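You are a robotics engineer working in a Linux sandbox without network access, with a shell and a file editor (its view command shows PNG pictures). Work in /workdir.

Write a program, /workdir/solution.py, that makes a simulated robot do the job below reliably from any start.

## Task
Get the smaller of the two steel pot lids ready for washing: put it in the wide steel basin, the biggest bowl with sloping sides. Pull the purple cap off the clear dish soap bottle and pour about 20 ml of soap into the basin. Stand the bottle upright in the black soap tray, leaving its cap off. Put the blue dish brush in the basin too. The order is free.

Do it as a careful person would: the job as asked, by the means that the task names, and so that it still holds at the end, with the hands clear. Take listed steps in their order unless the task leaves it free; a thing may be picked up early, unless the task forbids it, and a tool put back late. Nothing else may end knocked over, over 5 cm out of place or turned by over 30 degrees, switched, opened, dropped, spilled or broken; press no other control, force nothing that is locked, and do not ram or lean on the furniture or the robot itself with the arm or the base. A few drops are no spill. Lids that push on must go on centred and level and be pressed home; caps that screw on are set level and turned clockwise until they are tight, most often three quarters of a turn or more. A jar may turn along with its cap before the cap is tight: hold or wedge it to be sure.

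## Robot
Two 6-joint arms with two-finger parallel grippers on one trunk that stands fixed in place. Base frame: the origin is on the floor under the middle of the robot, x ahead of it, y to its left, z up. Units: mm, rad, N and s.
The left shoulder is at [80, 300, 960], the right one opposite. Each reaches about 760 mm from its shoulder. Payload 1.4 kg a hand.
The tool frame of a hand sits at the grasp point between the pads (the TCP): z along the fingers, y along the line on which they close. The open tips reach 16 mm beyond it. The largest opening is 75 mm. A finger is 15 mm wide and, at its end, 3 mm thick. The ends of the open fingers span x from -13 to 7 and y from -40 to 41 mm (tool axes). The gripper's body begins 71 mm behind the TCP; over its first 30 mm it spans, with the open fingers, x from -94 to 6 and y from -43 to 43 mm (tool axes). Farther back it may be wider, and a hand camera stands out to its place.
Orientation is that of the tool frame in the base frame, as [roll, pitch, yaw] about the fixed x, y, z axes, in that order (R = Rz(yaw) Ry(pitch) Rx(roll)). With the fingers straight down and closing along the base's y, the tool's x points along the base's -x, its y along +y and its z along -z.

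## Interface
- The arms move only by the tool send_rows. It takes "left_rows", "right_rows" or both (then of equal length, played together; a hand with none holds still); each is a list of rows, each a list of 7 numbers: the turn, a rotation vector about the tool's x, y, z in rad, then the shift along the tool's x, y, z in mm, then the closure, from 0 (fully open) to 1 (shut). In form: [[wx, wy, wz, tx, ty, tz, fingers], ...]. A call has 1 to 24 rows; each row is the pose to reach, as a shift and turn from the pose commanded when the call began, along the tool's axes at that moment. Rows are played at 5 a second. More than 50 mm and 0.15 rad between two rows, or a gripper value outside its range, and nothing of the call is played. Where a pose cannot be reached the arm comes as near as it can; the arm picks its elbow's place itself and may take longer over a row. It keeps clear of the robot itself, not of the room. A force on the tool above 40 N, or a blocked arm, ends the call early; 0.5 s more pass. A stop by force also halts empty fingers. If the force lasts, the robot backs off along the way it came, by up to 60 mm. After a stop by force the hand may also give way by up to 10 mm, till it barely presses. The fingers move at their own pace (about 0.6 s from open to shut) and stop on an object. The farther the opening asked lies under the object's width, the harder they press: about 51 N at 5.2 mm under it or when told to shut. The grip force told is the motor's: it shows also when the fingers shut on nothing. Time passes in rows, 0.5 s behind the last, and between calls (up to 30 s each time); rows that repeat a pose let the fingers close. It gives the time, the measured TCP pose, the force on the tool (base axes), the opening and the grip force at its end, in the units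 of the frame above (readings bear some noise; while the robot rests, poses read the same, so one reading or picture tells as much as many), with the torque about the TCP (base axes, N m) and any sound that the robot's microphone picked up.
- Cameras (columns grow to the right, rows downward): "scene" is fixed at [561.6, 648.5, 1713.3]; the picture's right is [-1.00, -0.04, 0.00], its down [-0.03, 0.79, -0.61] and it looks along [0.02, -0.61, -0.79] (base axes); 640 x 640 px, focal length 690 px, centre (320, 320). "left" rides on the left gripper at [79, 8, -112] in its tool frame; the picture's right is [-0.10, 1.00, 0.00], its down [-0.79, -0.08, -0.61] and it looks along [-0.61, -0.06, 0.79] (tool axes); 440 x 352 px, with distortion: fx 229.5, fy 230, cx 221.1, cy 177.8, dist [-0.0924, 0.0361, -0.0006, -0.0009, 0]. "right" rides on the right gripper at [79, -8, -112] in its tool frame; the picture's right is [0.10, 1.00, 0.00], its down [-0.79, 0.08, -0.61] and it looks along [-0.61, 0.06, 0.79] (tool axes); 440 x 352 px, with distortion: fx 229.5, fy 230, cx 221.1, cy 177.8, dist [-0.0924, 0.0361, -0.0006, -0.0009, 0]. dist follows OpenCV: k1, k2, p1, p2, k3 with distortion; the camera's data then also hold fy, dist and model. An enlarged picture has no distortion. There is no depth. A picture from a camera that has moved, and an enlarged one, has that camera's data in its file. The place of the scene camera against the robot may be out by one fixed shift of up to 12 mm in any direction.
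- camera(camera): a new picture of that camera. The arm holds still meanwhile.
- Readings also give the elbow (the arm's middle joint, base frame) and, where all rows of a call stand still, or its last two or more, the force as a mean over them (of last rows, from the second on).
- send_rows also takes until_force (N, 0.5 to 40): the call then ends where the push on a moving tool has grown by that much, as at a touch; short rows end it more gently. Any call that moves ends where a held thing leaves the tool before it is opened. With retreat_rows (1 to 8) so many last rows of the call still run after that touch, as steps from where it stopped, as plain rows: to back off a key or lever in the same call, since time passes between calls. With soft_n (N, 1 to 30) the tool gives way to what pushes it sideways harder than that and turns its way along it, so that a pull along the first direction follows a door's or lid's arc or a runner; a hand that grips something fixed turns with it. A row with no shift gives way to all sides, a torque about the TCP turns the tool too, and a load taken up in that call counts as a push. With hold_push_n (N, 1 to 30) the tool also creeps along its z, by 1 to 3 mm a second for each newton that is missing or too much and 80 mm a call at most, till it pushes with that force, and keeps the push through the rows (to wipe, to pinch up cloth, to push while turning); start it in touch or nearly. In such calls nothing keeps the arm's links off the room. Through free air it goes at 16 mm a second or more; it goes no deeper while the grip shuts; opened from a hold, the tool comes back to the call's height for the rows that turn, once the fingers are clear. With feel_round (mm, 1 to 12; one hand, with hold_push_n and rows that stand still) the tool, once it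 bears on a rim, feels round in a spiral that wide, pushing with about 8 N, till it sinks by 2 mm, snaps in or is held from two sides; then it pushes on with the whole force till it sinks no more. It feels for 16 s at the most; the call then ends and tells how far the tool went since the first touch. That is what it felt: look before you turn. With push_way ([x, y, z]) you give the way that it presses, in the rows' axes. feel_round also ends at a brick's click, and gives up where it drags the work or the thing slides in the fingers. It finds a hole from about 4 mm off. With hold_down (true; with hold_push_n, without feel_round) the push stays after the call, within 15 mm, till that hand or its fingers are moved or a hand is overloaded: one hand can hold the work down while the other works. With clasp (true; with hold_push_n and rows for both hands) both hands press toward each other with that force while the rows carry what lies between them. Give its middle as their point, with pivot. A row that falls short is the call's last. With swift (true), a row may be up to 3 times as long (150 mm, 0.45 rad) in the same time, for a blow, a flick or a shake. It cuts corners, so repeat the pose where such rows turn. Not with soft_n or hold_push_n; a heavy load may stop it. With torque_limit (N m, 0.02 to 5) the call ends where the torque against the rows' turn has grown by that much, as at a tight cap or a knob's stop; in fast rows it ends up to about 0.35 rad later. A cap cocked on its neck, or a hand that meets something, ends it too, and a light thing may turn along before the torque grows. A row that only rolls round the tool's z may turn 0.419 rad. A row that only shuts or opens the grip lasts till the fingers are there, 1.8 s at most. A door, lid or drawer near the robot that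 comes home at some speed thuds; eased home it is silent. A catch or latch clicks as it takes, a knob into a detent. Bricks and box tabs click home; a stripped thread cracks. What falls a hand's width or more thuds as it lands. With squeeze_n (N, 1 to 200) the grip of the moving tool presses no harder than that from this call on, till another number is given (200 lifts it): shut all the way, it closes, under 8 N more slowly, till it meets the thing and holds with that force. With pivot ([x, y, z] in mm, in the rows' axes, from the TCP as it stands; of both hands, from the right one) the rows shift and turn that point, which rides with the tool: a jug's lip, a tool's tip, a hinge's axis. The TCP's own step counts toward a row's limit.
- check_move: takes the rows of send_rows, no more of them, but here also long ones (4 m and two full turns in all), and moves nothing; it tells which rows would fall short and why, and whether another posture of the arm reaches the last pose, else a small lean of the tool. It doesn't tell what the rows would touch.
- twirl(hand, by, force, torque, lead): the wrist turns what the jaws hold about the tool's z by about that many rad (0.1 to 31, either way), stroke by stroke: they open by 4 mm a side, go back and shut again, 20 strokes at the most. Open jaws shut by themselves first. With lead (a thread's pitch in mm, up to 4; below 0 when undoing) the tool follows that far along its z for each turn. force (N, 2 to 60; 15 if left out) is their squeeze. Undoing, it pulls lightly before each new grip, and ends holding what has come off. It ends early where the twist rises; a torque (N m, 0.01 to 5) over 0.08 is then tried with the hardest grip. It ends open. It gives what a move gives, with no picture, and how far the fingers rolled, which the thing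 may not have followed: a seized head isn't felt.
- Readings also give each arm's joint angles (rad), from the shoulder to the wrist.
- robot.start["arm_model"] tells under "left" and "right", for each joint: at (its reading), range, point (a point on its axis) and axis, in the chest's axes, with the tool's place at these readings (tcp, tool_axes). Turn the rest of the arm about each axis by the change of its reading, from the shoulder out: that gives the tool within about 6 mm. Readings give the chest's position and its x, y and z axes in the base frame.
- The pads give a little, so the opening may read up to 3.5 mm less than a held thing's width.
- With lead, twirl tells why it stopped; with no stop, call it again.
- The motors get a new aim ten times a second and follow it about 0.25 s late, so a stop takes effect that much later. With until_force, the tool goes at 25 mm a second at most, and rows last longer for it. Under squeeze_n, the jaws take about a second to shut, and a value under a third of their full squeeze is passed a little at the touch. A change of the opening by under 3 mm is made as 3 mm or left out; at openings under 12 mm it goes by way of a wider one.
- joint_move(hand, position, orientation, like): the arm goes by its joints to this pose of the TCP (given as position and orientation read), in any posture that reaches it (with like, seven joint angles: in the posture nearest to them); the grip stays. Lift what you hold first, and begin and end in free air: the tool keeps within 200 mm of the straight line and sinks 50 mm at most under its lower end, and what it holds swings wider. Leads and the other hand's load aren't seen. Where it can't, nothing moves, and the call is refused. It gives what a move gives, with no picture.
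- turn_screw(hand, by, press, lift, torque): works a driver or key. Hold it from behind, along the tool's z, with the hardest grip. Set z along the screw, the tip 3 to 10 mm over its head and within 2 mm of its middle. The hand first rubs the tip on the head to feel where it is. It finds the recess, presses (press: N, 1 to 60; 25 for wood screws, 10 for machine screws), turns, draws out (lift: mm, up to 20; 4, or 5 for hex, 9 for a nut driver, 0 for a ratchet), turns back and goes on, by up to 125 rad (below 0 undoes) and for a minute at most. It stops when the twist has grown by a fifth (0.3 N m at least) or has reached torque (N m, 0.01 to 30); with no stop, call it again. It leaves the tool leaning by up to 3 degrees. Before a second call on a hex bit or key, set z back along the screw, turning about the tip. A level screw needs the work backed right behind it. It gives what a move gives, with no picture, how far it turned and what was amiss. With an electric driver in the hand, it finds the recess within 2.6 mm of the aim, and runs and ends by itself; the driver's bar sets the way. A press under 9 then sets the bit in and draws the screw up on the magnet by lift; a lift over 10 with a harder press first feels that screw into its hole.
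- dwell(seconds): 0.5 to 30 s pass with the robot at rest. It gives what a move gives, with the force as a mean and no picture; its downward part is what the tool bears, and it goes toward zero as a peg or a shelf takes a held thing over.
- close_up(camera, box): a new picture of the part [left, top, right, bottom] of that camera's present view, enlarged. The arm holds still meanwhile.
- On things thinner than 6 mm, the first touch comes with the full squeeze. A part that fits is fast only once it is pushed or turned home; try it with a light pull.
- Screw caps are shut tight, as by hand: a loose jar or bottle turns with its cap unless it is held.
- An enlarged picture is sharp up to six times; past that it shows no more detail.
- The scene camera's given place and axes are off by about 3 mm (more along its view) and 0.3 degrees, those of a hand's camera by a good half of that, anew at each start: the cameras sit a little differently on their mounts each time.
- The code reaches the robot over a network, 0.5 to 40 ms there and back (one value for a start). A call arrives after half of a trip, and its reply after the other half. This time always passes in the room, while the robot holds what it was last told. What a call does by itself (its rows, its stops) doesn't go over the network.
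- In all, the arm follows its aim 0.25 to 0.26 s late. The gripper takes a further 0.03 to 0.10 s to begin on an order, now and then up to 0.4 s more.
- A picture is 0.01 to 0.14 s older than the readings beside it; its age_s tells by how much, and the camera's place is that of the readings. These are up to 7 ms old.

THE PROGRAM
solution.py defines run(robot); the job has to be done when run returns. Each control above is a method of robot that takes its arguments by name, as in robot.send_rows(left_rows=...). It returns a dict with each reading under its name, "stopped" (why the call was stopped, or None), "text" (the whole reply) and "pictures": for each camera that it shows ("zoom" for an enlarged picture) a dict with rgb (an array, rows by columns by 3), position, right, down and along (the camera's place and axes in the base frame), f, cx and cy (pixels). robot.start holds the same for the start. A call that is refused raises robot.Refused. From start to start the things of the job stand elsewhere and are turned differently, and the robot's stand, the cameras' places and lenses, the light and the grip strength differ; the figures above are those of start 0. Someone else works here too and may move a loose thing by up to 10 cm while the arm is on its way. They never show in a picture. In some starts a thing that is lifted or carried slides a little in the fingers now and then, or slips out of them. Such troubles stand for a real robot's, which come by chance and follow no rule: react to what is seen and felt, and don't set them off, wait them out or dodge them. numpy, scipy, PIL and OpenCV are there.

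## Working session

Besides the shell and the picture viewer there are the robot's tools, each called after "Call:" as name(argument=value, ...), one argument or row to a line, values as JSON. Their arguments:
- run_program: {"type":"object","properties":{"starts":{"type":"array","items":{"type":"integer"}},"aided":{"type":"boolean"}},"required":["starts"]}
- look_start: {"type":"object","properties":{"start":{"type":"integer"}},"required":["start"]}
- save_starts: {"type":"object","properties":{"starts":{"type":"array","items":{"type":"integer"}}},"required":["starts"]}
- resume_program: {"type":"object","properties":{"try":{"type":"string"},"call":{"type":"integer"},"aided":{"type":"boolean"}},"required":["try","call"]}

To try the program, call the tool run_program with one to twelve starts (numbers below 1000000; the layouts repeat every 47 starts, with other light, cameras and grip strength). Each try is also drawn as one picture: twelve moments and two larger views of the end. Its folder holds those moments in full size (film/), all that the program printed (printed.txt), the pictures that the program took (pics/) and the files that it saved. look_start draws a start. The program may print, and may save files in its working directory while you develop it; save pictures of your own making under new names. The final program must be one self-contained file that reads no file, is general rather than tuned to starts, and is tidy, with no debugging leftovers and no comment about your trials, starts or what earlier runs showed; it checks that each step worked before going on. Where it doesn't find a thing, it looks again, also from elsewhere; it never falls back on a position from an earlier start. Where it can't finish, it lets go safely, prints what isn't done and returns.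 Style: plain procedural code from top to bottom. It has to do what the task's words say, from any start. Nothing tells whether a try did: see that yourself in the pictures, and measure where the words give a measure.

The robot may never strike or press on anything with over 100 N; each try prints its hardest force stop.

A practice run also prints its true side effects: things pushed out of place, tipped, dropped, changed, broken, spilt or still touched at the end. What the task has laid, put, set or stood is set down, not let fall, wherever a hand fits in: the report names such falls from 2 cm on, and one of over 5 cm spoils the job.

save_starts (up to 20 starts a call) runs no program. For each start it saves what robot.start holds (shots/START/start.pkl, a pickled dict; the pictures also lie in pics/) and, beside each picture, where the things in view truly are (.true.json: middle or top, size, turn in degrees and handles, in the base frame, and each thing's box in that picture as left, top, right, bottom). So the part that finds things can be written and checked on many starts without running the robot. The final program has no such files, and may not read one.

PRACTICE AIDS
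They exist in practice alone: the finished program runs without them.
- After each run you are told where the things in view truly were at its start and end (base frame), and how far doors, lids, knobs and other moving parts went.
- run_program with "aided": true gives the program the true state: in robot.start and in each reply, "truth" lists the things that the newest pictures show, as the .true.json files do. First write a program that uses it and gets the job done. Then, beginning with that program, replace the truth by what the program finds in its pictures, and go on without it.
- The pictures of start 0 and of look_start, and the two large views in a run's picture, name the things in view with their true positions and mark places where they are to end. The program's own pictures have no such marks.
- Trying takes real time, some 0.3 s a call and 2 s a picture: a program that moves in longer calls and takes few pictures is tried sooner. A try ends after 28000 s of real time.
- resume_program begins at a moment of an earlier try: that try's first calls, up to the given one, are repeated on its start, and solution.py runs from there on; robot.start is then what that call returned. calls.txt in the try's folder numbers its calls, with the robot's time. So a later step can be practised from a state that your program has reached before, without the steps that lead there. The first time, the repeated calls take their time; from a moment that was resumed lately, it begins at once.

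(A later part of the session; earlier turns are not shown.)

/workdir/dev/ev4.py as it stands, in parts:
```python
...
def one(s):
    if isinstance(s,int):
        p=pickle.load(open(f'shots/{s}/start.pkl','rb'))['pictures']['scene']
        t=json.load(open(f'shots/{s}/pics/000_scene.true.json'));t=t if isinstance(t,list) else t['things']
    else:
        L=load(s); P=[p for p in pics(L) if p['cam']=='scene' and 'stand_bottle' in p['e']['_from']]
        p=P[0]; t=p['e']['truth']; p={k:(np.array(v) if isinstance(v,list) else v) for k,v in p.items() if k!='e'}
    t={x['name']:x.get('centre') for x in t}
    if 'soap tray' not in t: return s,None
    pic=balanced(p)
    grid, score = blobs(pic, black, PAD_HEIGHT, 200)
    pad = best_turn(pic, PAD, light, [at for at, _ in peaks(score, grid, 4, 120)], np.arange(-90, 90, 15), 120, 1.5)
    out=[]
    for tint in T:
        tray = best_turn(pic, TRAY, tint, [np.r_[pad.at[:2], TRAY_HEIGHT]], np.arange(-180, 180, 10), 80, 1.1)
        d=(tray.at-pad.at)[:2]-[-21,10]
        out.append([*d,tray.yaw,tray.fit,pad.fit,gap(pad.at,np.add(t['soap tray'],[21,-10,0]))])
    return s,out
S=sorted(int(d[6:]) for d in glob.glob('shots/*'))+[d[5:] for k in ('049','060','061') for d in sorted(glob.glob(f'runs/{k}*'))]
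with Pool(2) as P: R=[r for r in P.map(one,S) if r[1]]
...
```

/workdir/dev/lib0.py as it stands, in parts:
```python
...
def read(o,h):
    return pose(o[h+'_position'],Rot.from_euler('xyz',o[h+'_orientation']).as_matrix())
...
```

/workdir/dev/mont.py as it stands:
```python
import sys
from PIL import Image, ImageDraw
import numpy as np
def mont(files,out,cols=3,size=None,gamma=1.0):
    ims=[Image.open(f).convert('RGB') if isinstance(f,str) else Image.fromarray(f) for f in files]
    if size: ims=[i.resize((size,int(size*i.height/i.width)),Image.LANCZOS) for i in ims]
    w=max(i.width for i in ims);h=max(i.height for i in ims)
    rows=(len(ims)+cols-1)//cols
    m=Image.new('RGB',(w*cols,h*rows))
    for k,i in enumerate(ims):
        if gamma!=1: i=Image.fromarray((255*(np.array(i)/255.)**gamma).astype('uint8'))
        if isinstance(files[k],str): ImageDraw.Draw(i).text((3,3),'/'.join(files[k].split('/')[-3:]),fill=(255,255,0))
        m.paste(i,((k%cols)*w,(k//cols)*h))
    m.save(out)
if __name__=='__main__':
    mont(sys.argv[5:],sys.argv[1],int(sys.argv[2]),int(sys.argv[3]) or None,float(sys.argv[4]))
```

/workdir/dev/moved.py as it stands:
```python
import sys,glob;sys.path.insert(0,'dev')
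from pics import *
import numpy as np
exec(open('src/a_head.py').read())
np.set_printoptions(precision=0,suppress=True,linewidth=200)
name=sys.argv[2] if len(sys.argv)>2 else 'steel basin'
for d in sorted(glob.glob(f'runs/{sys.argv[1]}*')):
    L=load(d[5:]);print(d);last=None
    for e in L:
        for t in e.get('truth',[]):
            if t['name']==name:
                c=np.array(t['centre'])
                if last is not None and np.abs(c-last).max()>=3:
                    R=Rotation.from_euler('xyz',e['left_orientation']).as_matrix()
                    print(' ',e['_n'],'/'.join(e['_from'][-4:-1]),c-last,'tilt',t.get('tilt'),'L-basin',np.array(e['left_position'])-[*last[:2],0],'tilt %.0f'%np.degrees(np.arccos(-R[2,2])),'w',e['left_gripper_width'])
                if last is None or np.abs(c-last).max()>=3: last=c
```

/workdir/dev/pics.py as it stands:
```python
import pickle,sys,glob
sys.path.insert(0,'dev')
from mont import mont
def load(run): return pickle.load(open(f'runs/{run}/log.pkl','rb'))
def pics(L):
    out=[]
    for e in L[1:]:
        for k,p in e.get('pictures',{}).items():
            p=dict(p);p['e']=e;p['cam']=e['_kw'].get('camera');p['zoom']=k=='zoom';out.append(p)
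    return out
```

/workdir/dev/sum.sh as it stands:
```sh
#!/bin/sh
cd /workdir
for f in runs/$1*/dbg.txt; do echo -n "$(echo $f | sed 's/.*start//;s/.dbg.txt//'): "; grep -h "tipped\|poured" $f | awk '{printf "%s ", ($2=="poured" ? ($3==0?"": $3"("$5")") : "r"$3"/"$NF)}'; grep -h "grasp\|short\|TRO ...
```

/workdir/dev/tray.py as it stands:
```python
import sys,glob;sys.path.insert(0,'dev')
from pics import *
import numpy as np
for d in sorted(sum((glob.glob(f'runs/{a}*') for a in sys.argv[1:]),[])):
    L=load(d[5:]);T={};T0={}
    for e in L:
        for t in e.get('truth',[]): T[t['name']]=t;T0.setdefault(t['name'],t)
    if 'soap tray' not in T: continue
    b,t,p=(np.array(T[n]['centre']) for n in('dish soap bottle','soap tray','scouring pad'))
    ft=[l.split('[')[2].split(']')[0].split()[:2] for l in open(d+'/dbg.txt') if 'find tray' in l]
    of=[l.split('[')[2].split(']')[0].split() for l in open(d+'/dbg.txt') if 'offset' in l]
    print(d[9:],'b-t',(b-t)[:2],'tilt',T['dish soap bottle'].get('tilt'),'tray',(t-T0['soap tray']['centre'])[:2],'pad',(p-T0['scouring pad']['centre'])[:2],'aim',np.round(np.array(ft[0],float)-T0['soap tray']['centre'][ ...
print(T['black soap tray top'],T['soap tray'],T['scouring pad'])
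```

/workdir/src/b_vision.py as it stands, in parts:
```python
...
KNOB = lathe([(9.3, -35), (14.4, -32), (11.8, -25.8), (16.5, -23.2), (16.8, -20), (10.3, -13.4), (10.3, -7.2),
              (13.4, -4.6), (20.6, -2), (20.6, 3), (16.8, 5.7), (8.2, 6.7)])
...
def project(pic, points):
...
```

```bash
cd /workdir; dev/sum.sh 065 | cut -c1-260; for s in 137 145; do echo == $s; grep "lid\|drag\|short left\|OUT\|lower" runs/065_start$s/dbg.txt | grep -v "^\[[0-9]\{1,2\}\]" | cut -c1-130 | head -64; done
```

```text
137:  r95.5/94)  r101.0/99) 11.55(11.55) r101.84/100) 17.85(6.3) bo41.0 bo25.4 TROUBLE:lithe drag:ti59.07 drag:ti56.07 TROUBLE:listopped drag:ti61.07 short:le9.8 drag:ti57.07 drag:ti48.08 li39.2 br16.0 br23.6 
139:  r95.5/96)  r101.0/101) 13.12(13.12) r101.1/101) 17.85(4.73) short:ri3.89 bo41.8 bo25.1 short:ri6.36 short:ri7.61 li39.0 br15.8 br22.6 
140:  r95.5/93) 1.58(1.58) r101.0/98) 5.78(4.2) r104.79/102) 17.33(11.55) bo41.4 bo25.6 li39.6 br15.5 br22.7 
141:  r95.5/91)  r101.0/96) 0.53(0.53) r106.5/102) 15.75(15.23) r105.45/101) 21.53(5.78) bo41.2 bo25.5 li39.4 br15.4 br23.8 
142:  r95.5/101) 13.65(13.65) r95.35/101) 20.48(6.83) bo41.3 bo25.3 li37.8 br16.3 br22.1 
143:  r95.5/90) 0.53(0.53) r101.0/95) 0.53(-0.53) r106.5/101) 14.7(14.18) r105.94/101) 20.48(5.78) bo41.5 bo25.4 OUT:OFREACH short:ri6.67 li39.4 br15.5 br21.4 
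144:  r95.5/99) 9.45(9.45) r97.32/100) 18.38(8.93) bo41.4 bo25.5 drag:ti45.08 li39.1 br16.0 br22.4 
145:  r95.5/96) 4.2(4.2) r99.78/100) 12.07(7.88) r101.03/101) 22.05(9.97) bo41.5 bo25.2 drag:ti45.08 TROUBLE:listopped drag:ti45.08 TROUBLE:listopped drag:ti45.08 li39.1 br15.6 br21.8 
146:  r95.5/97) 2.1(2.1) r100.77/102) 17.85(15.75) bo41.2 bo25.7 drag:ti45.08 li39.3 br15.2 br23.4 
147:  r95.5/94) 0.53(0.53) r101.0/99) 7.88(7.35) r103.64/101) 16.28(8.4) r103.49/101) 16.28(-55.12) r104.66/102) 78.23(61.95) bo41.4 bo25.5 li39.5 br16.0 br23.9 
148:  r95.5/92) 0.53(0.53) r101.0/98) 5.78(5.25) r104.62/101) 15.23(9.45) r104.64/101) 23.1(7.88) bo41.0 bo25.5 short:ri16.3 short:ri5.67 drag:ti45.08 li39.5 br16.0 br23.2 
149:  r95.5/95)  r101.0/100) 9.97(9.97) r102.57/102) 17.85(7.88) bo41.0 bo25.7 li39.4 br15.8 br23.5 
== 137
[123] lower 22.1 [ 0.   7.6  6.3  6.9  5.9  0.3 -0.1]
[135] find lid [826.  313.2 908. ] 0 0.83
[138] sight lid [798.2 302.  840.8] [-27.8 -11.2 -67.2] [0. 0. 0.] 0.58
[140] sight lid [1016.8  222.6  918.5] [218.6 -79.4  77.7] [3. 0. 0.] 0.31
[141] sight lid [888.7 299.6 983.6] [ 90.4  -2.4 142.8] [0. 0. 0.] 0.66
[144] sight lid [975.7 234.6 901. ] [ 87.  -65.  -82.6] [-6.  0.  0.] 0.22
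[145] sight lid [1036.9  218.8  884.8] [148.2 -80.8 -98.8] [3. 0. 0.] 0.22
[145] TROUBLE lid_to_basin the lid is not where it was
[150] find lid [826.  313.2 908. ] 0 0.83
[153] sight lid [818.6 302.  884.1] [ -7.4 -11.2 -23.9] [0. 0. 0.] 0.59
[158] sight lid [831.2 307.  888. ] [12.7  5.   3.9] [0. 0. 0.] 0.53
[161] sight lid [832.4 307.2 887.7] [ 1.2  0.2 -0.3] [0. 0. 0.] 0.52
[166] sight lid [841.  301.5 888.2] [ 8.6 -5.7  0.5] [0. 0. 0.] 0.53
[169] sight lid [839.1 299.4 886.3] [-1.8 -2.1 -1.9] [ 3. -0.  0.] 0.49
[169] drag tilt 59.07 -33.81
[177] lower 38.92 [0.  2.3 4.2 5.6 1.7 0.2]
[184] drag 59.11 [-110.3   81.9   -3.7] ([821.0, 308.0, 887.0], 156.0, 0)
[189] find lid [823.5 318.2 908. ] 0 0.82
[192] sight lid [812.8 305.6 882.9] [-10.7 -12.7 -25.1] [ 3. -0. -0.] 0.58
[197] sight lid [827.7 311.5 887.6] [14.9  5.9  4.7] [0. 0. 0.] 0.54
[200] sight lid [827.4 312.4 888.5] [-0.3  0.9  0.8] [ 3. -0. -0.] 0.53
[203] sight lid [834.9 305.8 887.1] [ 7.5 -6.6 -1.4] [ 3. -0. -0.] 0.54
[209] sight lid [834.2 307.8 887.7] [-0.7  2.   0.6] [ 3. -0. -0.] 0.53
[209] drag tilt 56.07 -32.07
[219] lower 36.24 [ 0.  -2.8  6.9  3.8  3.2  6.2 -1.   1. ]
[223] TROUBLE lid_to_basin stopped in row 9 (left hand): the arm was blocked (hand on something outside); the commanded pose is no
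[230] find lid [830.5 316.9 908. ] 0 0.84
[233] sight lid [819.  304.5 881.5] [-11.5 -12.4 -26.5] [ 3.  0. -0.] 0.59
[237] sight lid [837.3 308.7 887.5] [18.2  4.2  6. ] [0. 0. 0.] 0.54
[240] sight lid [836.5 311.  888.1] [-0.8  2.3  0.6] [0. 0. 0.] 0.52
[246] sight lid [847.2 305.7 888.5] [10.7 -5.3  0.4] [0. 0. 0.] 0.54
[251] sight lid [845.4 302.6 886.2] [-1.8 -3.  -2.4] [ 3. -0. -0.] 0.51
[251] drag tilt 61.07 -33.56
[257] lower 38.86 [ 0.   7.9  0.8 10.   0.3  0.4]
[264] drag 60.43 [-117.8   83.2   -3.8] ([822.0, 315.0, 887.0], 154.0, 0)
[269] find lid [824.3 325.  908. ] 0 0.82
[272] sight lid [812.3 313.7 880.6] [-12.  -11.3 -27.4] [0. 0. 0.] 0.57
[276] sight lid [815.3 312.1 879.2] [ 3.1 -1.6 -1.4] [ 3.  0. -0.] 0.61
[280] sight lid [836.  317.7 889.6] [20.6  5.6 10.4] [0. 0. 0.] 0.55
[284] sight lid [828.7 319.  888.4] [-7.3  1.3 -1.3] [ 3. -0.  0.] 0.53
[288] short left 9.8
[290] sight lid [843.4 311.4 888.7] [14.7 -7.6  0.3] [ 3. -0.  0.] 0.53
[295] sight lid [836.  314.9 887.4] [-7.4  3.5 -1.3] [ 3. -0.  0.] 0.52
[298] sight lid [835.7 316.6 888.3] [-0.3  1.6  0.9] [ 3. -0.  0.] 0.54
[298] drag tilt 57.07 -31.75
[308] lower 35.46 [ 0.  -0.2  1.7  6.   2.8  3.5  0.9  0.4]
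[315] drag 58.48 [-106.5   72.6   -5.8] ([812.0, 325.0, 887.0], 153.0, 0)
[320] find lid [814.8 335.  908. ] 0 0.82
[323] sight lid [802.4 323.5 880. ] [-12.4 -11.5 -28. ] [0. 0. 0.] 0.59
[325] sight lid [807.8 323.4 879. ] [ 5.4 -0.1 -1. ] [0. 0. 0.] 0.63
[330] sight lid [814.2 327.5 883.9] [6.4 4.1 5. ] [0. 0. 0.] 0.58
[336] sight lid [825.  323.4 887.6] [10.7 -4.1  3.7] [ 3. -0.  0.] 0.54
[339] sight lid [823.7 324.3 887.6] [-1.3  0.9 -0. ] [ 3. -0.  0.] 0.55
[339] drag tilt 48.08 -18.74
[342] lower 55.92 [ 0.  -9.8  5.3]
[349] drag 46.62 [-120.9   44.5    3.2] ([697.0, 370.0, 887.0], 156.0, 0)
[354] find lid [698.3 367.8 908. ] 0 0.59
[356] sight lid [687.5 367.9 878.1] [-10.8   0.1 -29.9] [0. 0. 0.] 0.57
[358] sight lid [688.6 367.2 877.6] [ 1.1 -0.7 -0.5] [0. 0. 0.] 0.63
[360] sight lid [693.4 368.3 879.4] [4.9 1.1 1.8] [0. 0. 0.] 0.63
[362] sight lid [698.5 369.3 883.9] [5.  1.  4.5] [0. 0. 0.] 0.53
[364] sight lid [699.2 368.6 887.8] [ 0.8 -0.7  3.9] [0. 0. 0.] 0.69
[366] sight lid [702.3 369.2 891.2] [3.1 0.6 3.4] [0. 0. 0.] 0.72
[369] grasp lid 39.2
== 145
[116] lower 24.4 [0.  5.4 7.8 6.6 0.5 0.4]
[128] find lid [714.9 441.1 908. ] 0 0.74
[130] sight lid [750.4 448.7 887.1] [ 35.5   7.6 -20.9] [3. 0. 0.] 0.59
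[132] sight lid [745.7 446.8 888.7] [-4.7 -2.   1.6] [3. 0. 0.] 0.58
[135] sight lid [744.8 440.3 891.5] [-0.9 -6.4  2.9] [ 3. -0. -0.] 0.62
[138] sight lid [749.3 441.5 892.5] [4.5 1.1 1. ] [ 3. -0. -0.] 0.62
[138] drag tilt 45.08 12.08
[144] lower 52.02 [0.  1.6 0.1 1.  0.1 0.5]
[148] TROUBLE lid_to_basin stopped in row 9 (left hand): the arm was blocked (hand on something outside); the commanded pose is no
[155] find lid [730.9 446.5 908. ] 0 0.74
[157] sight lid [765.  453.9 885.5] [ 34.2   7.4 -22.5] [ 3.  0. -0.] 0.58
[159] sight lid [763.3 451.3 888. ] [-1.7 -2.6  2.5] [ 3.  0. -0.] 0.57
[162] sight lid [762.7 446.3 891.3] [-0.7 -5.1  3.3] [ 3.  0. -0.] 0.61
[165] sight lid [765.4 446.9 892.9] [2.7 0.6 1.6] [ 3.  0. -0.] 0.62
[165] drag tilt 45.08 12.14
[171] lower 50.68 [ 0.  -0.1 -0.2  0.6  0.1  0.6]
[175] TROUBLE lid_to_basin stopped in row 9 (left hand): the arm was blocked (hand on something outside); the commanded pose is no
[181] find lid [748.2 452.5 908. ] 0 0.75
[183] sight lid [784.1 459.9 884.2] [ 35.9   7.4 -23.8] [ 3. -0. -0.] 0.57
[185] sight lid [781.  457.1 887.6] [-3.1 -2.8  3.4] [ 3. -0. -0.] 0.55
[189] sight lid [780.4 451.8 890.9] [-0.7 -5.3  3.3] [3. 0. 0.] 0.6
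[192] sight lid [781.8 453.  893.4] [1.4 1.3 2.5] [3. 0. 0.] 0.61
[192] drag tilt 45.08 12.29
[198] lower 49.91 [ 0.   0.4 -0.2  0.5  0.3  0.7]
[204] drag 47.45 [-70.6 -14.9   5.2] ([705.0, 445.0, 887.0], 36.0, 0)
[209] find lid [678.2 434.5 908. ] 0 0.73
[211] sight lid [711.5 441.4 884.7] [ 33.3   6.9 -23.3] [0. 0. 0.] 0.59
[213] sight lid [710.5 442.  887.7] [-0.9  0.6  3. ] [ 3. -0. -0.] 0.58
[215] sight lid [692.  438.9 896.3] [-18.5  -3.1   8.6] [ 3.  0. -0.] 0.57
[217] sight lid [702.6 440.3 896.3] [10.6  1.4 -0. ] [ 3.  0. -0.] 0.62
[219] sight lid [698.  441.6 898.3] [-4.6  1.3  2. ] [0. 0. 0.] 0.68
[221] sight lid [698.7 444.7 900.8] [0.6 3.1 2.5] [0. 0. 0.] 0.66
[224] grasp lid 39.1
[237] lower 48.09 [ 0.   1.4  4.8  0.3 -0.6]
[239] down lid ([730.0, 104.0, 913.0], 6.0, 7)
[244] lid in 0.7 ([740.0, 107.0, 895.0], 5.0, 3)
[291] lower 45.5 [0.  9.8 5.3 7.7 2.6 0. ]
```

```bash
cd /workdir && cat > /tmp/v.py <<'E'
import sys; sys.path.insert(0,'dev')
from pics import *
import numpy as np, cv2
for f in ('a_head','b_vision'): exec(open(f'src/{f}.py').read())
ims=[]
for run,ns,est in (('065_start145',(130,135,138),([750.4,448.7,887.1],[744.8,440.3,891.5],[749.3,441.5,892.5])),('065_start145',(213,217,221),([710.5,442,887.7],[702.6,440.3,896.3],[698.7,444.7,900.8]))):
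    L=load(run)
    for n,at in zip(ns,est):
        e=L[n]; p={k:(np.array(v) if isinstance(v,list) else v) for k,v in e['pictures']['zoom'].items()}
        im=cv2.resize(p['rgb'],None,fx=2,fy=2,interpolation=cv2.INTER_CUBIC)
        for part in KNOB:
            cv2.polylines(im,[cv2.convexHull((2*project(p,part+at)).astype(np.int32))],True,(255,0,0),1)
        ims.append(im); print(n,e['left_position'],e['left_orientation'],p['position'],[t['centre'] for t in e['truth'] if t['name']=='small steel lid'])
mont(ims,'view/a.png',3,500,0.7)
E
python3 /tmp/v.py; python3 dev/moved.py 065 'steel basin'; python3 dev/tray.py 065; grep -B3 -A3 "short right 16" runs/065_start148/dbg.txt | cut -c1-150
```

```text
130 [565.3, 404.6, 994.9] [-3.135, 0.777, -2.943] [ 431.3  386.2 1019.6] [[723.0, 447.0, 887.0]]
135 [636.6, 419.5, 933.4] [2.473, 0.448, 2.292] [515.1 461.1 982.4] [[723.0, 447.0, 887.0]]
138 [660.2, 416.3, 905.6] [2.44, 0.401, 2.269] [539.6 456.3 958.1] [[723.0, 447.0, 887.0]]
213 [544.5, 407.3, 973.7] [3.141, 0.787, -2.925] [410.6 386.  996.8] [[687.0, 441.0, 887.0]]
217 [616.7, 420.4, 919.6] [3.065, 1.002, -2.99] [480.9 399.  913.7] [[687.0, 441.0, 887.0]]
221 [696.8, 440.2, 892.5] [3.037, 1.014, -3.016] [561.1 419.2 884.6] [[687.0, 441.0, 887.0]]
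runs/065_start137
runs/065_start139
runs/065_start140
  163 lower/shift/move [ 3. -3.  0.] tilt 0 L-basin [ -1.   2. 910.] tilt 44 w 39.6
runs/065_start141
  211 lower/shift/move [4. 0. 0.] tilt 0 L-basin [-61.  55. 939.] tilt 41 w 23.8
runs/065_start142
runs/065_start143
runs/065_start144
  183 lower/shift/move [ 3. -1.  0.] tilt 0 L-basin [ -2.   4. 933.] tilt 64 w 39.1
runs/065_start145
  237 lower/shift/move [ 3. -1.  0.] tilt 0 L-basin [  1.  -3. 922.] tilt 65 w 39.1
runs/065_start146
  206 home_in/reach/move [4. 4. 0.] tilt 0 L-basin [-349.  211. 1030.] tilt 40 w 65.3
  210 take_brush/reach/move [ 7. 11.  0.] tilt 0 L-basin [-353.  207. 1030.] tilt 40 w 65.3
runs/065_start147
runs/065_start148
runs/065_start149
start137 b-t [-59. -10.] tilt 0 tray [0. 0.] pad [0. 0.] aim [-64.  -9.] off -1.6 -2.4 13.1
start139 b-t [-62. -22.] tilt 0 tray [0. 0.] pad [0. 0.] aim [-64. -17.] off 1.7 3.1 11.5
start140 b-t [-69. -13.] tilt 0 tray [0. 0.] pad [0. 0.] aim [-73. -23.] off 9.8 12.6 7.5
start141 b-t [-66.  -3.] tilt 0 tray [ 0. -1.] pad [0. 0.] aim [-60. -31.] off -4.4 25.7 2.7
start142 b-t [-51. -21.] tilt 0 tray [ 0. -1.] pad [0. 0.] aim [-64. -21.] off -14.1 -3. 26.3
start143 b-t [-53. -19.] tilt 0 tray [0. 0.] pad [0. 0.] aim [-65.  -2.] off 16.9 -14.5 -6.3
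start144 b-t [-55. -28.] tilt 0 tray [ 0. -1.] pad [0. 0.] aim [-67.  -8.] off 13.9 -10.9 -5.4
start145 b-t [-55. -29.] tilt 0 tray [0. 0.] pad [0. 0.] aim [-75. -46.] off 15.2 21.6 9.1
start146 b-t [-58.  -9.] tilt 14 tray [ 0. -1.] pad [0. 0.] aim [-71.  -2.] off 13.5 -17.2 13.5
start147 b-t [-55. -18.] tilt 0 tray [0. 0.] pad [0. 0.] aim [-73. -16.] off 7.7 -7.7 16.
start148 b-t [-62. -14.] tilt 0 tray [0. 0.] pad [0. 0.] aim [-71. -20.] off -0. 0. 0.
start149 b-t [-57.  -8.] tilt 0 tray [ 0. -1.] pad [0. 0.] aim [-71.  -7.] off 20.1 6. -6.3
[102] collar -18.75 1.95
[103] level -143.0 0.19
[103] poured 15.23 gave 9.45 expected 14.22
[108] short right 16.3
[109] check basin [0. 0. 0.] 0.74
[112] tipped 104.64 103.95 ([751.0, 57.0, 1048.0], -134.0, 101)
[117] short right 5.67Traceback (most recent call last):
  File "/workdir/dev/tray.py", line 13, in <module>
    print(T['black soap tray top'],T['soap tray'],T['scouring pad'])
          ~^^^^^^^^^^^^^^^^^^^^^^^
KeyError: 'black soap tray top'
```

View /workdir/view/a.png

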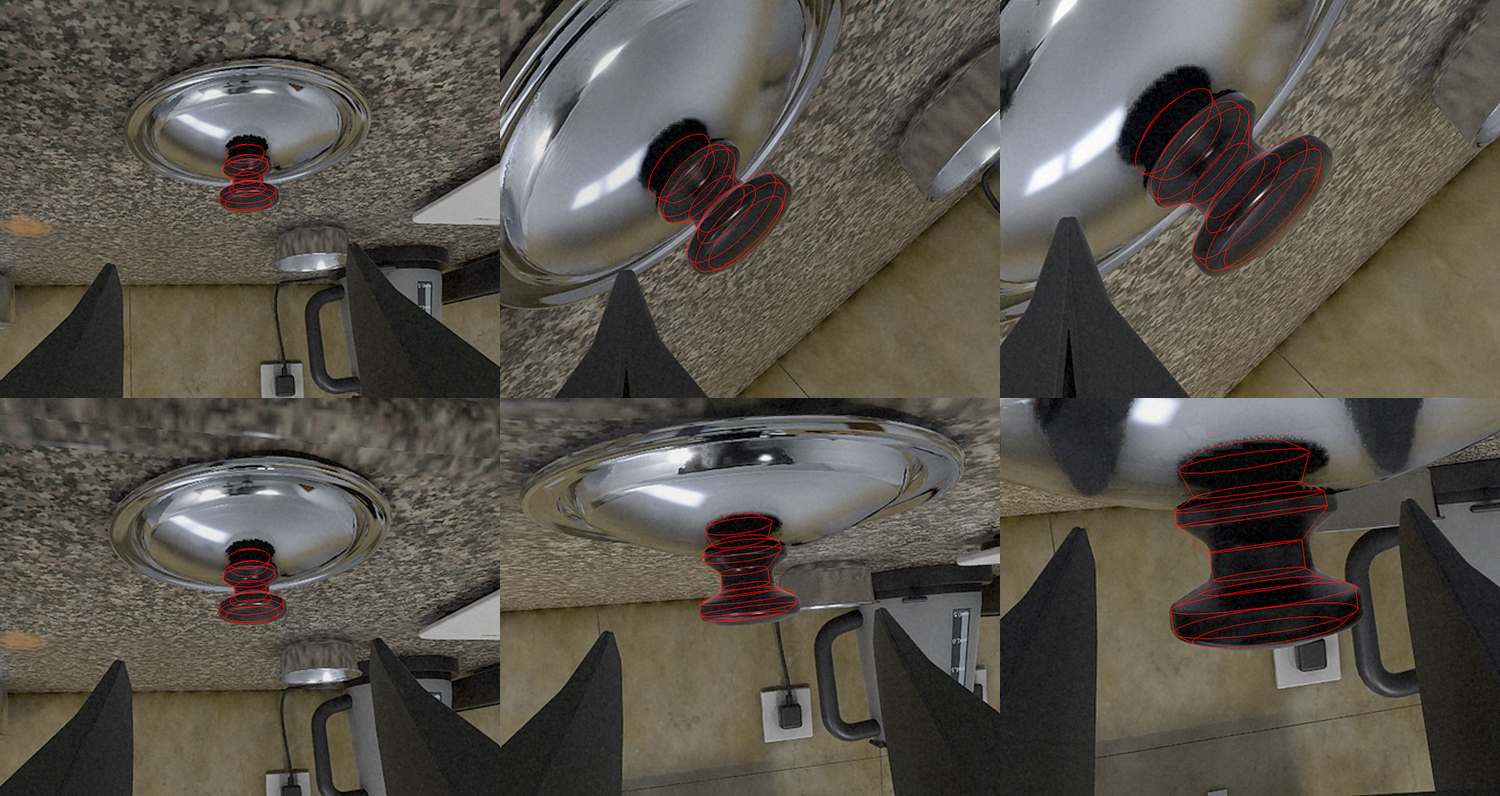

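```bash
cd /workdir && grep -h "drag tilt" -A3 runs/049*/dbg.txt runs/060*/dbg.txt runs/065*/dbg.txt | grep "drag\|lower" | cut -c1-100 | paste - - - | awk '{$1=$1};1' | cut -c1-200 | head -20; sed -n '/find tray/,/find basin/p' runs/065_start146/dbg.txt | cut -c1-160; cat dev/tr.py | head -30; grep "collar\|level\|poured" runs/065_start147/dbg.txt | paste - - - | cut -c1-140
```

```text
[237] drag tilt 51.08 [-67.1 0. -25.3] 7.18 [243] lower 37.77 [ 0. 4.1 10.2 0.2 0.2] [158] drag tilt 53.0 [-67.1 0. -25.3] 2.15
[164] lower 44.02 [0. 6.4 1.4 0.1] [140] drag tilt 45.0 [-67.1 0. -25.3] 0.89 [146] lower 43.77 [ 0. 0.1 7.6 -0.5 -0.2]
[131] drag tilt 60.0 [-67.1 0. -25.3] 8.75 [136] lower 41.68 [ 0. 8.2 0.4 -0.2] [159] drag tilt 61.0 [-67.1 0. -25.3] 10.59
[164] lower 43.34 [ 0. 11.9 3.5 -0.4] [189] drag tilt 61.0 [-67.1 0. -25.3] 10.6 [195] lower 42.78 [ 0. 11.3 0.4 -0.4]
[219] drag tilt 61.0 [-67.1 0. -25.3] 10.62 [224] lower 42.81 [ 0. 8.2 0.7 -0.1] [248] drag tilt 61.0 [-67.1 0. -25.3] 10.6
[253] lower 43.34 [ 0. 4.7 -1. 0.8] [280] drag tilt 61.0 [-71.1 0. -25.3] 10.48 [286] lower 41.26 [ 0. 9.8 -0.2 0.3]
[311] drag tilt 61.0 [-67.1 0. -25.3] 10.44 [316] lower 43.51 [ 0. 10.4 -0.2 -0.3] [343] drag tilt 61.0 [-67.1 0. -25.3] 10.54
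[348] lower 41.84 [ 0. 11.3 -0.3 0.2] [383] drag tilt 61.0 [-67.1 0. -25.3] 10.59 [389] lower 42.39 [ 0. 13.2 1.7 -0.2]
[412] drag tilt 61.0 [-67.1 0. -25.3] 10.63 [418] lower 42.33 [ 0. 12.8 -0.3 -0.1] [447] drag tilt 61.0 [-67.1 0. -25.3] 10.62
[453] lower 46.13 [ 0. 4.4 1. -0.9] [138] drag tilt 45.0 [-67.1 0. -25.3] 1.65 [145] lower 39.19 [ 0. 2.7 6.9 -0.6 0.4]
[164] drag tilt 46.0 10.4 [168] lower 43.9 [0. 6.9 0.7 0. ] [156] drag tilt 45.0 6.15
[161] lower 39.14 [ 0. 2.3 11.3 0.5 0.1] [169] drag tilt 59.07 -33.81 [177] lower 38.92 [0. 2.3 4.2 5.6 1.7 0.2]
[209] drag tilt 56.07 -32.07 [219] lower 36.24 [ 0. -2.8 6.9 3.8 3.2 6.2 -1. 1. ] [251] drag tilt 61.07 -33.56
[257] lower 38.86 [ 0. 7.9 0.8 10. 0.3 0.4] [298] drag tilt 57.07 -31.75 [308] lower 35.46 [ 0. -0.2 1.7 6. 2.8 3.5 0.9 0.4]
[339] drag tilt 48.08 -18.74 [342] lower 55.92 [ 0. -9.8 5.3] [137] drag tilt 45.08 7.54
[141] lower 43.32 [0. 5. 1.8 0.5] [138] drag tilt 45.08 12.08 [144] lower 52.02 [0. 1.6 0.1 1. 0.1 0.5]
[165] drag tilt 45.08 12.14 [171] lower 50.68 [ 0. -0.1 -0.2 0.6 0.1 0.6] [192] drag tilt 45.08 12.29
[198] lower 49.91 [ 0. 0.4 -0.2 0.5 0.3 0.7] [133] drag tilt 45.08 6.54 [141] lower 35.09 [0. 0.2 7.4 7. 3.8 1.5 0.1]
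[149] drag tilt 45.08 8.35 [154] lower 47.86 [ 0. 1.3 4.8 -0.3 -0.1]
[97] find tray [ 604.3 -270.7  863. ] 0.0 0.69
[99] tray again [ 0.1 -0.3  0. ] 0.0 0.63
[109] lower 20.36 [0.  6.9 7.7 7.9 4.2 0.2 0.4]
[111] down bottle ([619.0, -296.0, 947.0], -147.0, 9)
[114] sight neck [ 609.2 -266.3 1025. ] [-11.4  21.7  -2.8] [-9.  0.  0.] 0.81
[119] find basin [686. 122. 951.] 0 0.71
import sys;sys.path.insert(0,'dev')
from pics import *
import numpy as np
exec(open('src/a_head.py').read())
L=load(sys.argv[1]);h=sys.argv[4];name={"lid": "small steel lid", "bottle": "dish soap bottle", "brush": "dish brush", "cap": "bottle cap", "basin": "steel basin"}[sys.argv[5]]
f=lambda v:' '.join('%.0f'%x for x in v)
for e in L[int(sys.argv[2]):int(sys.argv[3])]:
    if e['_call']!='send_rows' or h+'_rows' not in e['_kw'] and len(sys.argv)<7: continue
    z=Rotation.from_euler('xyz',e[h+'_orientation']).as_matrix()[:,2]
    t=next((t for t in e.get('truth',[]) if t['name']==name),None)
    print(e['_n'],'/'.join(x[:9] for x in e['_from'][-4:-1]),f(e[h+'_position']),'y%.0f t%.0f w%.0f'%(heading(z),np.degrees(np.arccos(-z[2])),e[h+'_gripper_width']),'|',t and f(t['centre'])+' y%.0f t%s'%(t['yaw'],t.get('tilt')),'STOP' if e.get('stopped') else '')
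[68] collar -23.25 1.96	[69] level -141.0 0.2	[69] poured 0 gave nan expected 0
[82] collar -23.0 1.74	[83] level -141.25 0.21	[83] poured 0.53 gave 0.53 expected 0
[94] collar -23.25 1.71	[95] level -145.0 0.19	[95] poured 7.88 gave 7.35 expected 9.0
[105] collar -23.0 1.71	[106] level -149.0 0.1	[106] poured 16.28 gave 8.4 expected 12.12
[116] collar -23.5 1.78	[117] level -123.25 0.19	[117] poured 16.28 gave -55.12 expected 3.72
[127] collar -23.25 1.85	[128] level -152.75 0.16	[128] poured 78.23 gave 61.95 expected 3.72
```

```bash
cd /workdir && python3 dev/tr.py 065_start146 96 118 right bottle; cat > /tmp/v.py <<'E'
import sys; sys.path.insert(0,'dev')
from pics import *
import numpy as np, cv2
for f in ('a_head','b_vision'): exec(open(f'src/{f}.py').read())
ims=[]
L=load('065_start146')
for p in pics(L):
    n=p['e']['_n']
    if n in (99,111,114,119):
        if p['cam']=='scene':
            q={k:(np.array(v) if isinstance(v,list) else v) for k,v in p.items()}
            u,v=project(q,[650,-270,920]).astype(int); ims.append(p['rgb'][max(v-70,0):v+70,max(u-90,0):u+90])
        else: ims.append(p['rgb'])
        print(n,p['cam'],p['position'],[(t['name'],t['centre'],t.get('tilt'),t['yaw']) for t in p['e']['truth'] if 'bottle' in t['name'] or 'pad' in t['name']])
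L=load('065_start147')
for n in (95,106,117,128): ims.append(L[n]['pictures']['zoom']['rgb'])
mont(ims,'view/a.png',4,400,0.6)
E
python3 /tmp/v.py
```

```text
96 attempt/stand_bot/move 359 -153 1066 y21 t73 w41 | 363 -154 1043 y-162 t7 
98 stand_bot/reach/move 604 -296 1059 y34 t72 w41 | 607 -295 1039 y-149 t7 
100 stand_bot/reach/move 611 -296 1026 y35 t72 w41 | 615 -295 1006 y-148 t7 
101 stand_bot/reach/move 609 -295 1017 y35 t72 w41 | 612 -294 998 y-148 t6 
102 stand_bot/reach/move 610 -294 997 y35 t72 w41 | 614 -295 977 y-148 t7 
103 stand_bot/reach/move 610 -294 993 y35 t72 w41 | 613 -295 974 y-148 t7 
104 lower/shift/move 608 -294 986 y35 t72 w41 | 612 -295 967 y-148 t7 
105 lower/shift/move 609 -294 979 y35 t72 w41 | 613 -295 959 y-148 t7 
106 lower/shift/move 609 -294 971 y35 t72 w41 | 613 -295 951 y-148 t7 
107 lower/shift/move 610 -294 967 y35 t72 w41 | 614 -295 947 y-148 t7 
108 lower/shift/move 612 -295 966 y35 t73 w41 | 616 -295 947 y-148 t8 
109 lower/shift/move 614 -295 966 y35 t74 w41 | 620 -296 947 y-147 t9 
110 stand_bot/shift/move 614 -295 967 y35 t74 w41 | 619 -296 947 y-147 t9 
112 attempt/stand_bot/open_to 612 -294 964 y35 t73 w75 | 617 -279 947 y-149 t14 
113 attempt/stand_bot/move 567 -327 974 y35 t72 w75 | 617 -279 947 y-149 t14 
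115 park/reach/move 547 -340 1043 y35 t71 w75 | 617 -279 947 y-149 t14 
116 stand_bot/park/move 345 -321 1037 y0 t41 w75 | 617 -279 947 y-149 t14 Traceback (most recent call last):
  File "/tmp/v.py", line 14, in <module>
    print(n,p['cam'],p['position'],[(t['name'],t['centre'],t.get('tilt'),t['yaw']) for t in p['e']['truth'] if 'bottle' in t['name'] or 'pad' in t['name']])
                                                                         ~^^^^^^^
KeyError: 'yaw'
```

View /workdir/view/a.png

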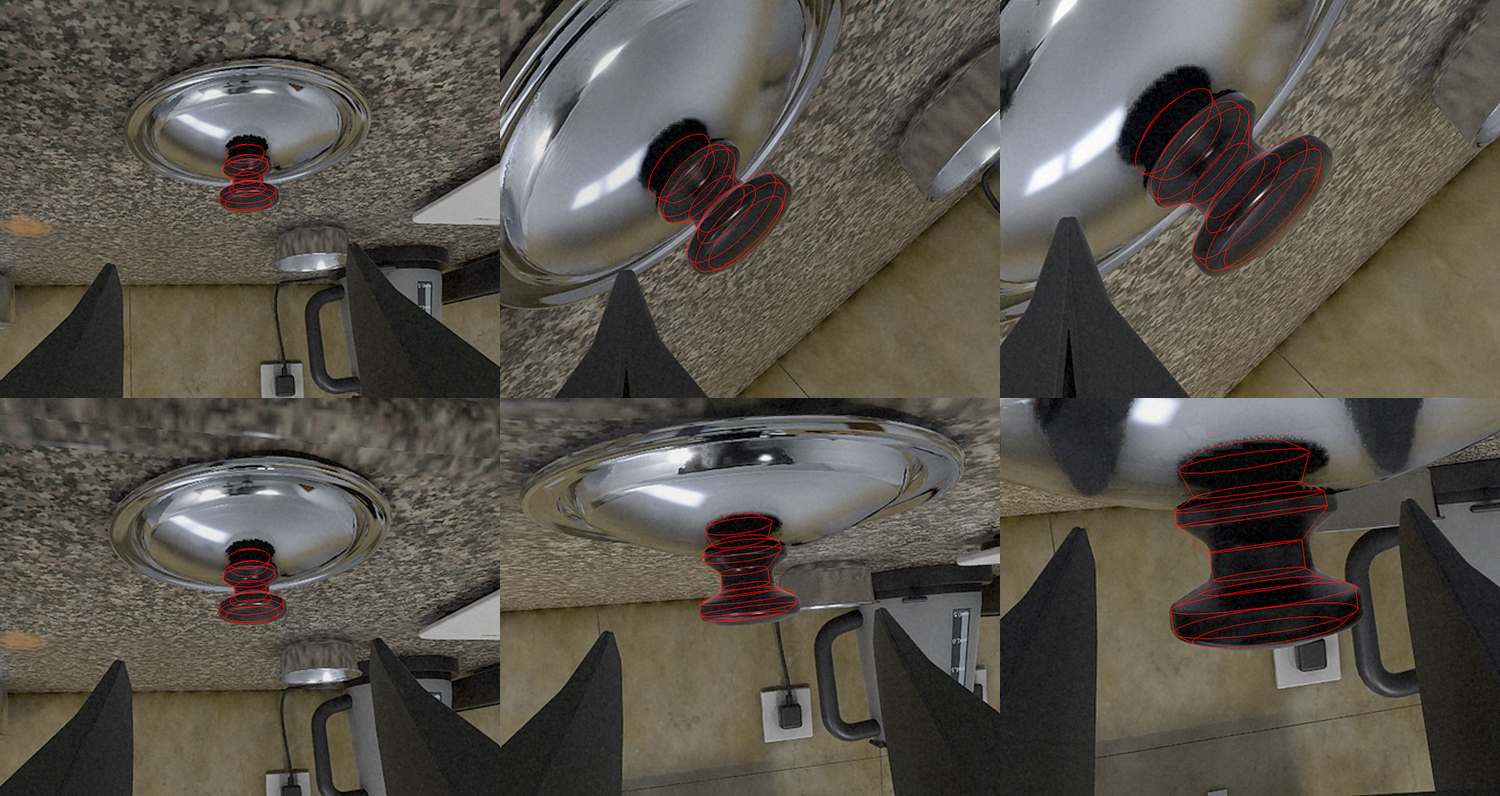

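```bash
cd /workdir && sed -i "s/t\['yaw'\]/t.get('yaw')/" /tmp/v.py && python3 /tmp/v.py; python3 - <<'E'
import sys; sys.path.insert(0,'/workdir/dev')
import os; os.chdir('/workdir')
from pics import *
L=load('065_start146')
print([t for t in L[111]['truth'] if 'soap' in t['name']])
print([t for t in L[119]['truth'] if t['name']=='dish soap bottle'])
E
```

```text
99 scene [ 798.1 -951.7 1820.3] [('dish soap bottle', [607.0, -295.0, 1039.0], 7, -149.0), ('scouring pad', [696.0, -279.0, 870.0], None, None), ('bottle cap', [627.0, 496.0, 872.0], 0, -5.0)]
111 scene [ 798.1 -951.7 1820.3] [('dish soap bottle', [619.0, -296.0, 947.0], 9, -147.0), ('scouring pad', [696.0, -279.0, 870.0], None, None), ('bottle cap', [627.0, 496.0, 872.0], 0, -5.0)]
114 right [ 464.6 -409.3  933.2] [('dish soap bottle', [617.0, -279.0, 947.0], 14, -149.0), ('scouring pad', [696.0, -279.0, 870.0], None, None), ('bottle cap', [627.0, 496.0, 872.0], 0, -5.0)]
119 scene [ 798.1 -951.7 1820.3] [('dish soap bottle', [617.0, -279.0, 947.0], 14, -149.0), ('bottle cap', [627.0, 496.0, 872.0], 0, -5.0), ('scouring pad', [696.0, -279.0, 870.0], None, None)]
[{'name': 'dish soap bottle', 'centre': [619.0, -296.0, 947.0], 'size': [63.0, 42.0, 164.0], 'yaw': -147.0, 'tilt': 9, 'foot_top_z': [861.0, 1034.0]}, {'name': 'black soap tray', 'top': [670.0, -270.0, 863.0], 'size': [200.0, 120.0], 'yaw': -180.0}, {'name': 'soap tray', 'centre': [675.0, -270.0, 877.0], 'size': [318.0, 203.0, 34.0], 'yaw': -180.0, 'tilt': 0, 'foot_top_z': [860.0, 894.0]}]
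[{'name': 'dish soap bottle', 'centre': [617.0, -279.0, 947.0], 'size': [63.0, 42.0, 164.0], 'yaw': -149.0, 'tilt': 14, 'foot_top_z': [860.0, 1033.0]}]
```

View /workdir/view/a.png

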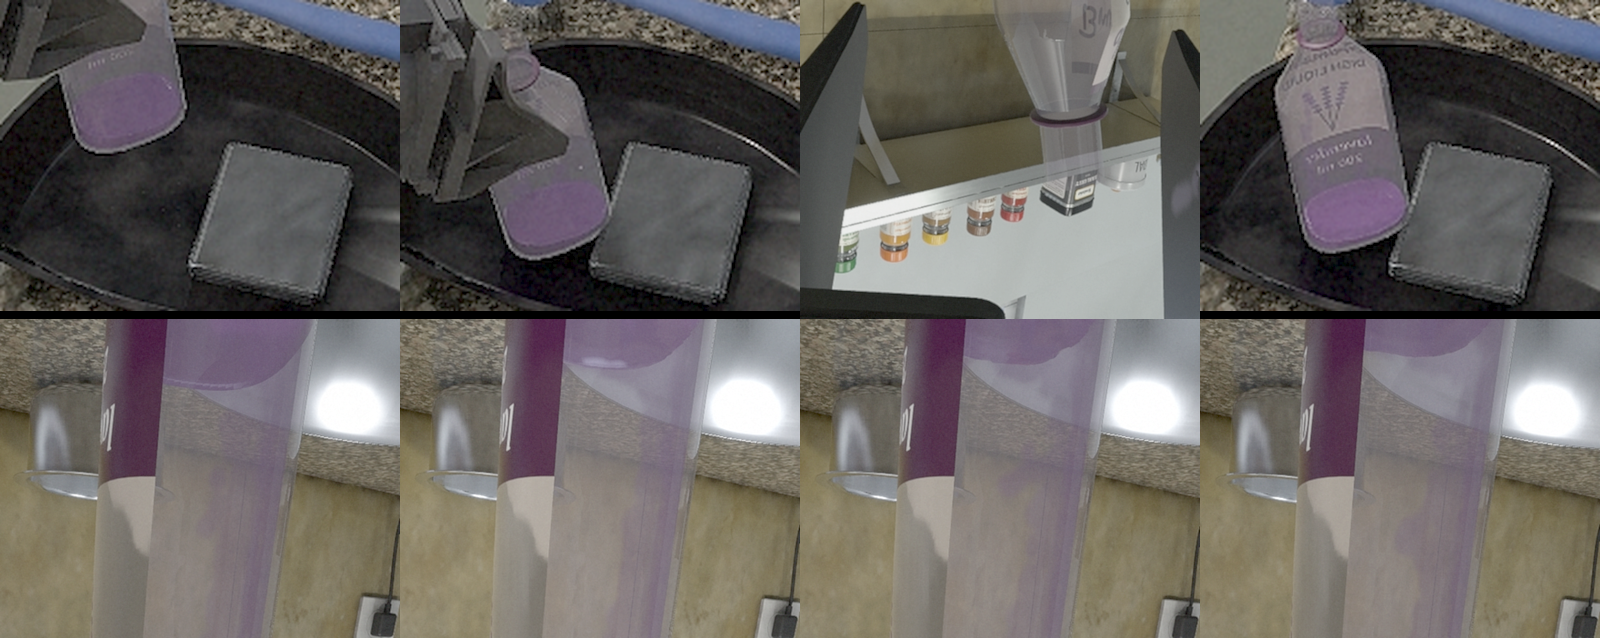

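```bash
cd /workdir && cat > /tmp/v.py <<'E'
import sys,glob; sys.path.insert(0,'dev')
from pics import *
import numpy as np
from scipy.spatial.transform import Rotation
rows=[]
for d in sorted(sum([glob.glob(f'runs/{k}*') for k in ('045','046','047','048','049','060','061','065')],[])):
    try: L=load(d[5:])
    except Exception: continue
    if 'truth' not in L[0]: continue
    S=[e for e in L if 'stand_bottle' in e.get('_from',[]) and 'truth' in e]
    def get(e,n): return next((t for t in e['truth'] if t['name']==n),None)
    if not S: continue
    tr0=next((get(e,'soap tray') for e in S if get(e,'soap tray')),None)
    after=[e for e in L[S[-1]['_n']:] if 'truth' in e]
    tr1=next((get(e,'soap tray') for e in after[::-1] if get(e,'soap tray')),None); b=next((get(e,'dish soap bottle') for e in after[::-1] if get(e,'dish soap bottle')),None)
    p0=next((get(e,'scouring pad') for e in S if get(e,'scouring pad')),None); p1=next((get(e,'scouring pad') for e in after[::-1] if get(e,'scouring pad')),None)
    low=[get(e,'dish soap bottle') for e in L if 'lower' in e.get('_from',[]) and 'stand_bottle' in e['_from'] and 'truth' in e and get(e,'dish soap bottle')]
    if not(tr0 and tr1 and b and low and p0 and p1): continue
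    rows.append((d[-8:],*(np.subtract(b['centre'],tr0['centre'])[:2]),b['tilt'],*(np.subtract(tr1['centre'],tr0['centre'])[:2]),*(np.subtract(p1['centre'],p0['centre'])[:2]),low[0]['tilt'],low[-1]['tilt'],b['yaw']%180))
rows.sort(key=lambda r:r[1]); print(len(rows))
A=np.array([r[1:] for r in rows],float); print(A.mean(0).round(1),A.std(0).round(1),np.median(A,0))
for r in rows[:10]+rows[-14:]: print(r[0],' '.join('%4.0f'%x for x in r[1:]))
print(np.percentile(A[:,7],[50,90,100]))
E
python3 /tmp/v.py; grep -h "level" runs/0{45,46,47,48,49,60,61,65}*/dbg.txt 2>/dev/null | awk '{print $3, $4}' | sort -n | awk 'NR<=6{print} {a[NR]=$0} END{for(i=NR-14;i<=NR;i++)print a[i]; print NR}' | tr '\n' ';'; grep -h "poured" runs/0{45,46,47,48,49,60,61,65}*/dbg.txt 2>/dev/null| awk '$5!="nan"{print $5-$7}' | sort -n | awk '{a[NR]=$0} END{for(i=1;i<=6;i++)printf "%s ",a[i]; for(i=NR-6;i<=NR;i++)printf "%s ",a[i]; print NR}'
```

```text
71
[-55.3 -16.3   0.3   0.1  -0.5   0.5  -0.1   3.6   3.8  32.5] [20.3 10.9  1.7  1.9  1.1  2.7  0.8  1.9  2.3 10.8] [-57. -17.   0.   0.   0.   0.   0.   3.   3.  31.]
start100  -87   23    0   -9    2   -8    2    3    1   34
start133  -74  -20    0    0    0    0    0    8    6   28
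start125  -72  -21    0    0    0    0    0    2    1   38
start140  -69  -13    0    0    0    0    0    4    2   32
start134  -68  -12    0    0    0    0    0    5    3   31
start101  -67   -9    0    0    0    0    0    6    5   30
start116  -67   -6    0    0    0    0    0    4    4   29
start108  -66    7    0    0    0    0    0    6    6   27
start141  -66   -4    0    0   -1    0    0    6    6   32
_start39  -63  -15    0    0    0    0    0    5    3   28
start118  -51  -19    0    0   -1    0    0    3    1   29
start142  -51  -22    0    0   -1    0    0    3    7   38
_start21  -50  -21    5    0   -1    3    0    3    5   34
_start46  -50  -22    0    0    0    0    0    3    2   29
start110  -50  -26    0    0   -1    0    0    4    6   31
_start23  -49  -34    0    0    0    0    0    2    5   35
_start29  -49  -12    0    2   -7    1   -5    1    1   26
start115  -49  -27    0    0    0    0    0    2    4   30
_start26  -48  -27    0    0    0    1    0    3    6   33
start102  -48  -20    0    0   -1    1    0    5    8   31
_start32  -47  -21    0    0   -1    3    0    3    4   30
_start36  -41  -36    0    0    0    6    1    6    7   33
_start33  -30    3    0    0    0   13   -3    2    5   38
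start139  102   -2    0   13    1   15    1    9   11   57
[3. 6. 9.]
-156.75 0.14;-156.25 0.21;-154.75 0.18;-154.25 0.19;-153.25 0.17;-153.25 0.18;-135.5 0.25;-135.25 0.16;-135.25 0.18;-135.25 0.21;-135.25 0.23;-135.25 0.25;-135.0 0.15;-135.0 0.19;-135.0 0.24;-134.5 0.2;-134.25 0.18;-133.25 0.05;-133.25 0.17;-130.0 0.04;-123.25 0.19;277;-58.84 -34.73 -15.3 -9.53 -9.53 -8.47 11.48 11.55 13.65 19.95 20.15 20.15 58.23 203
```

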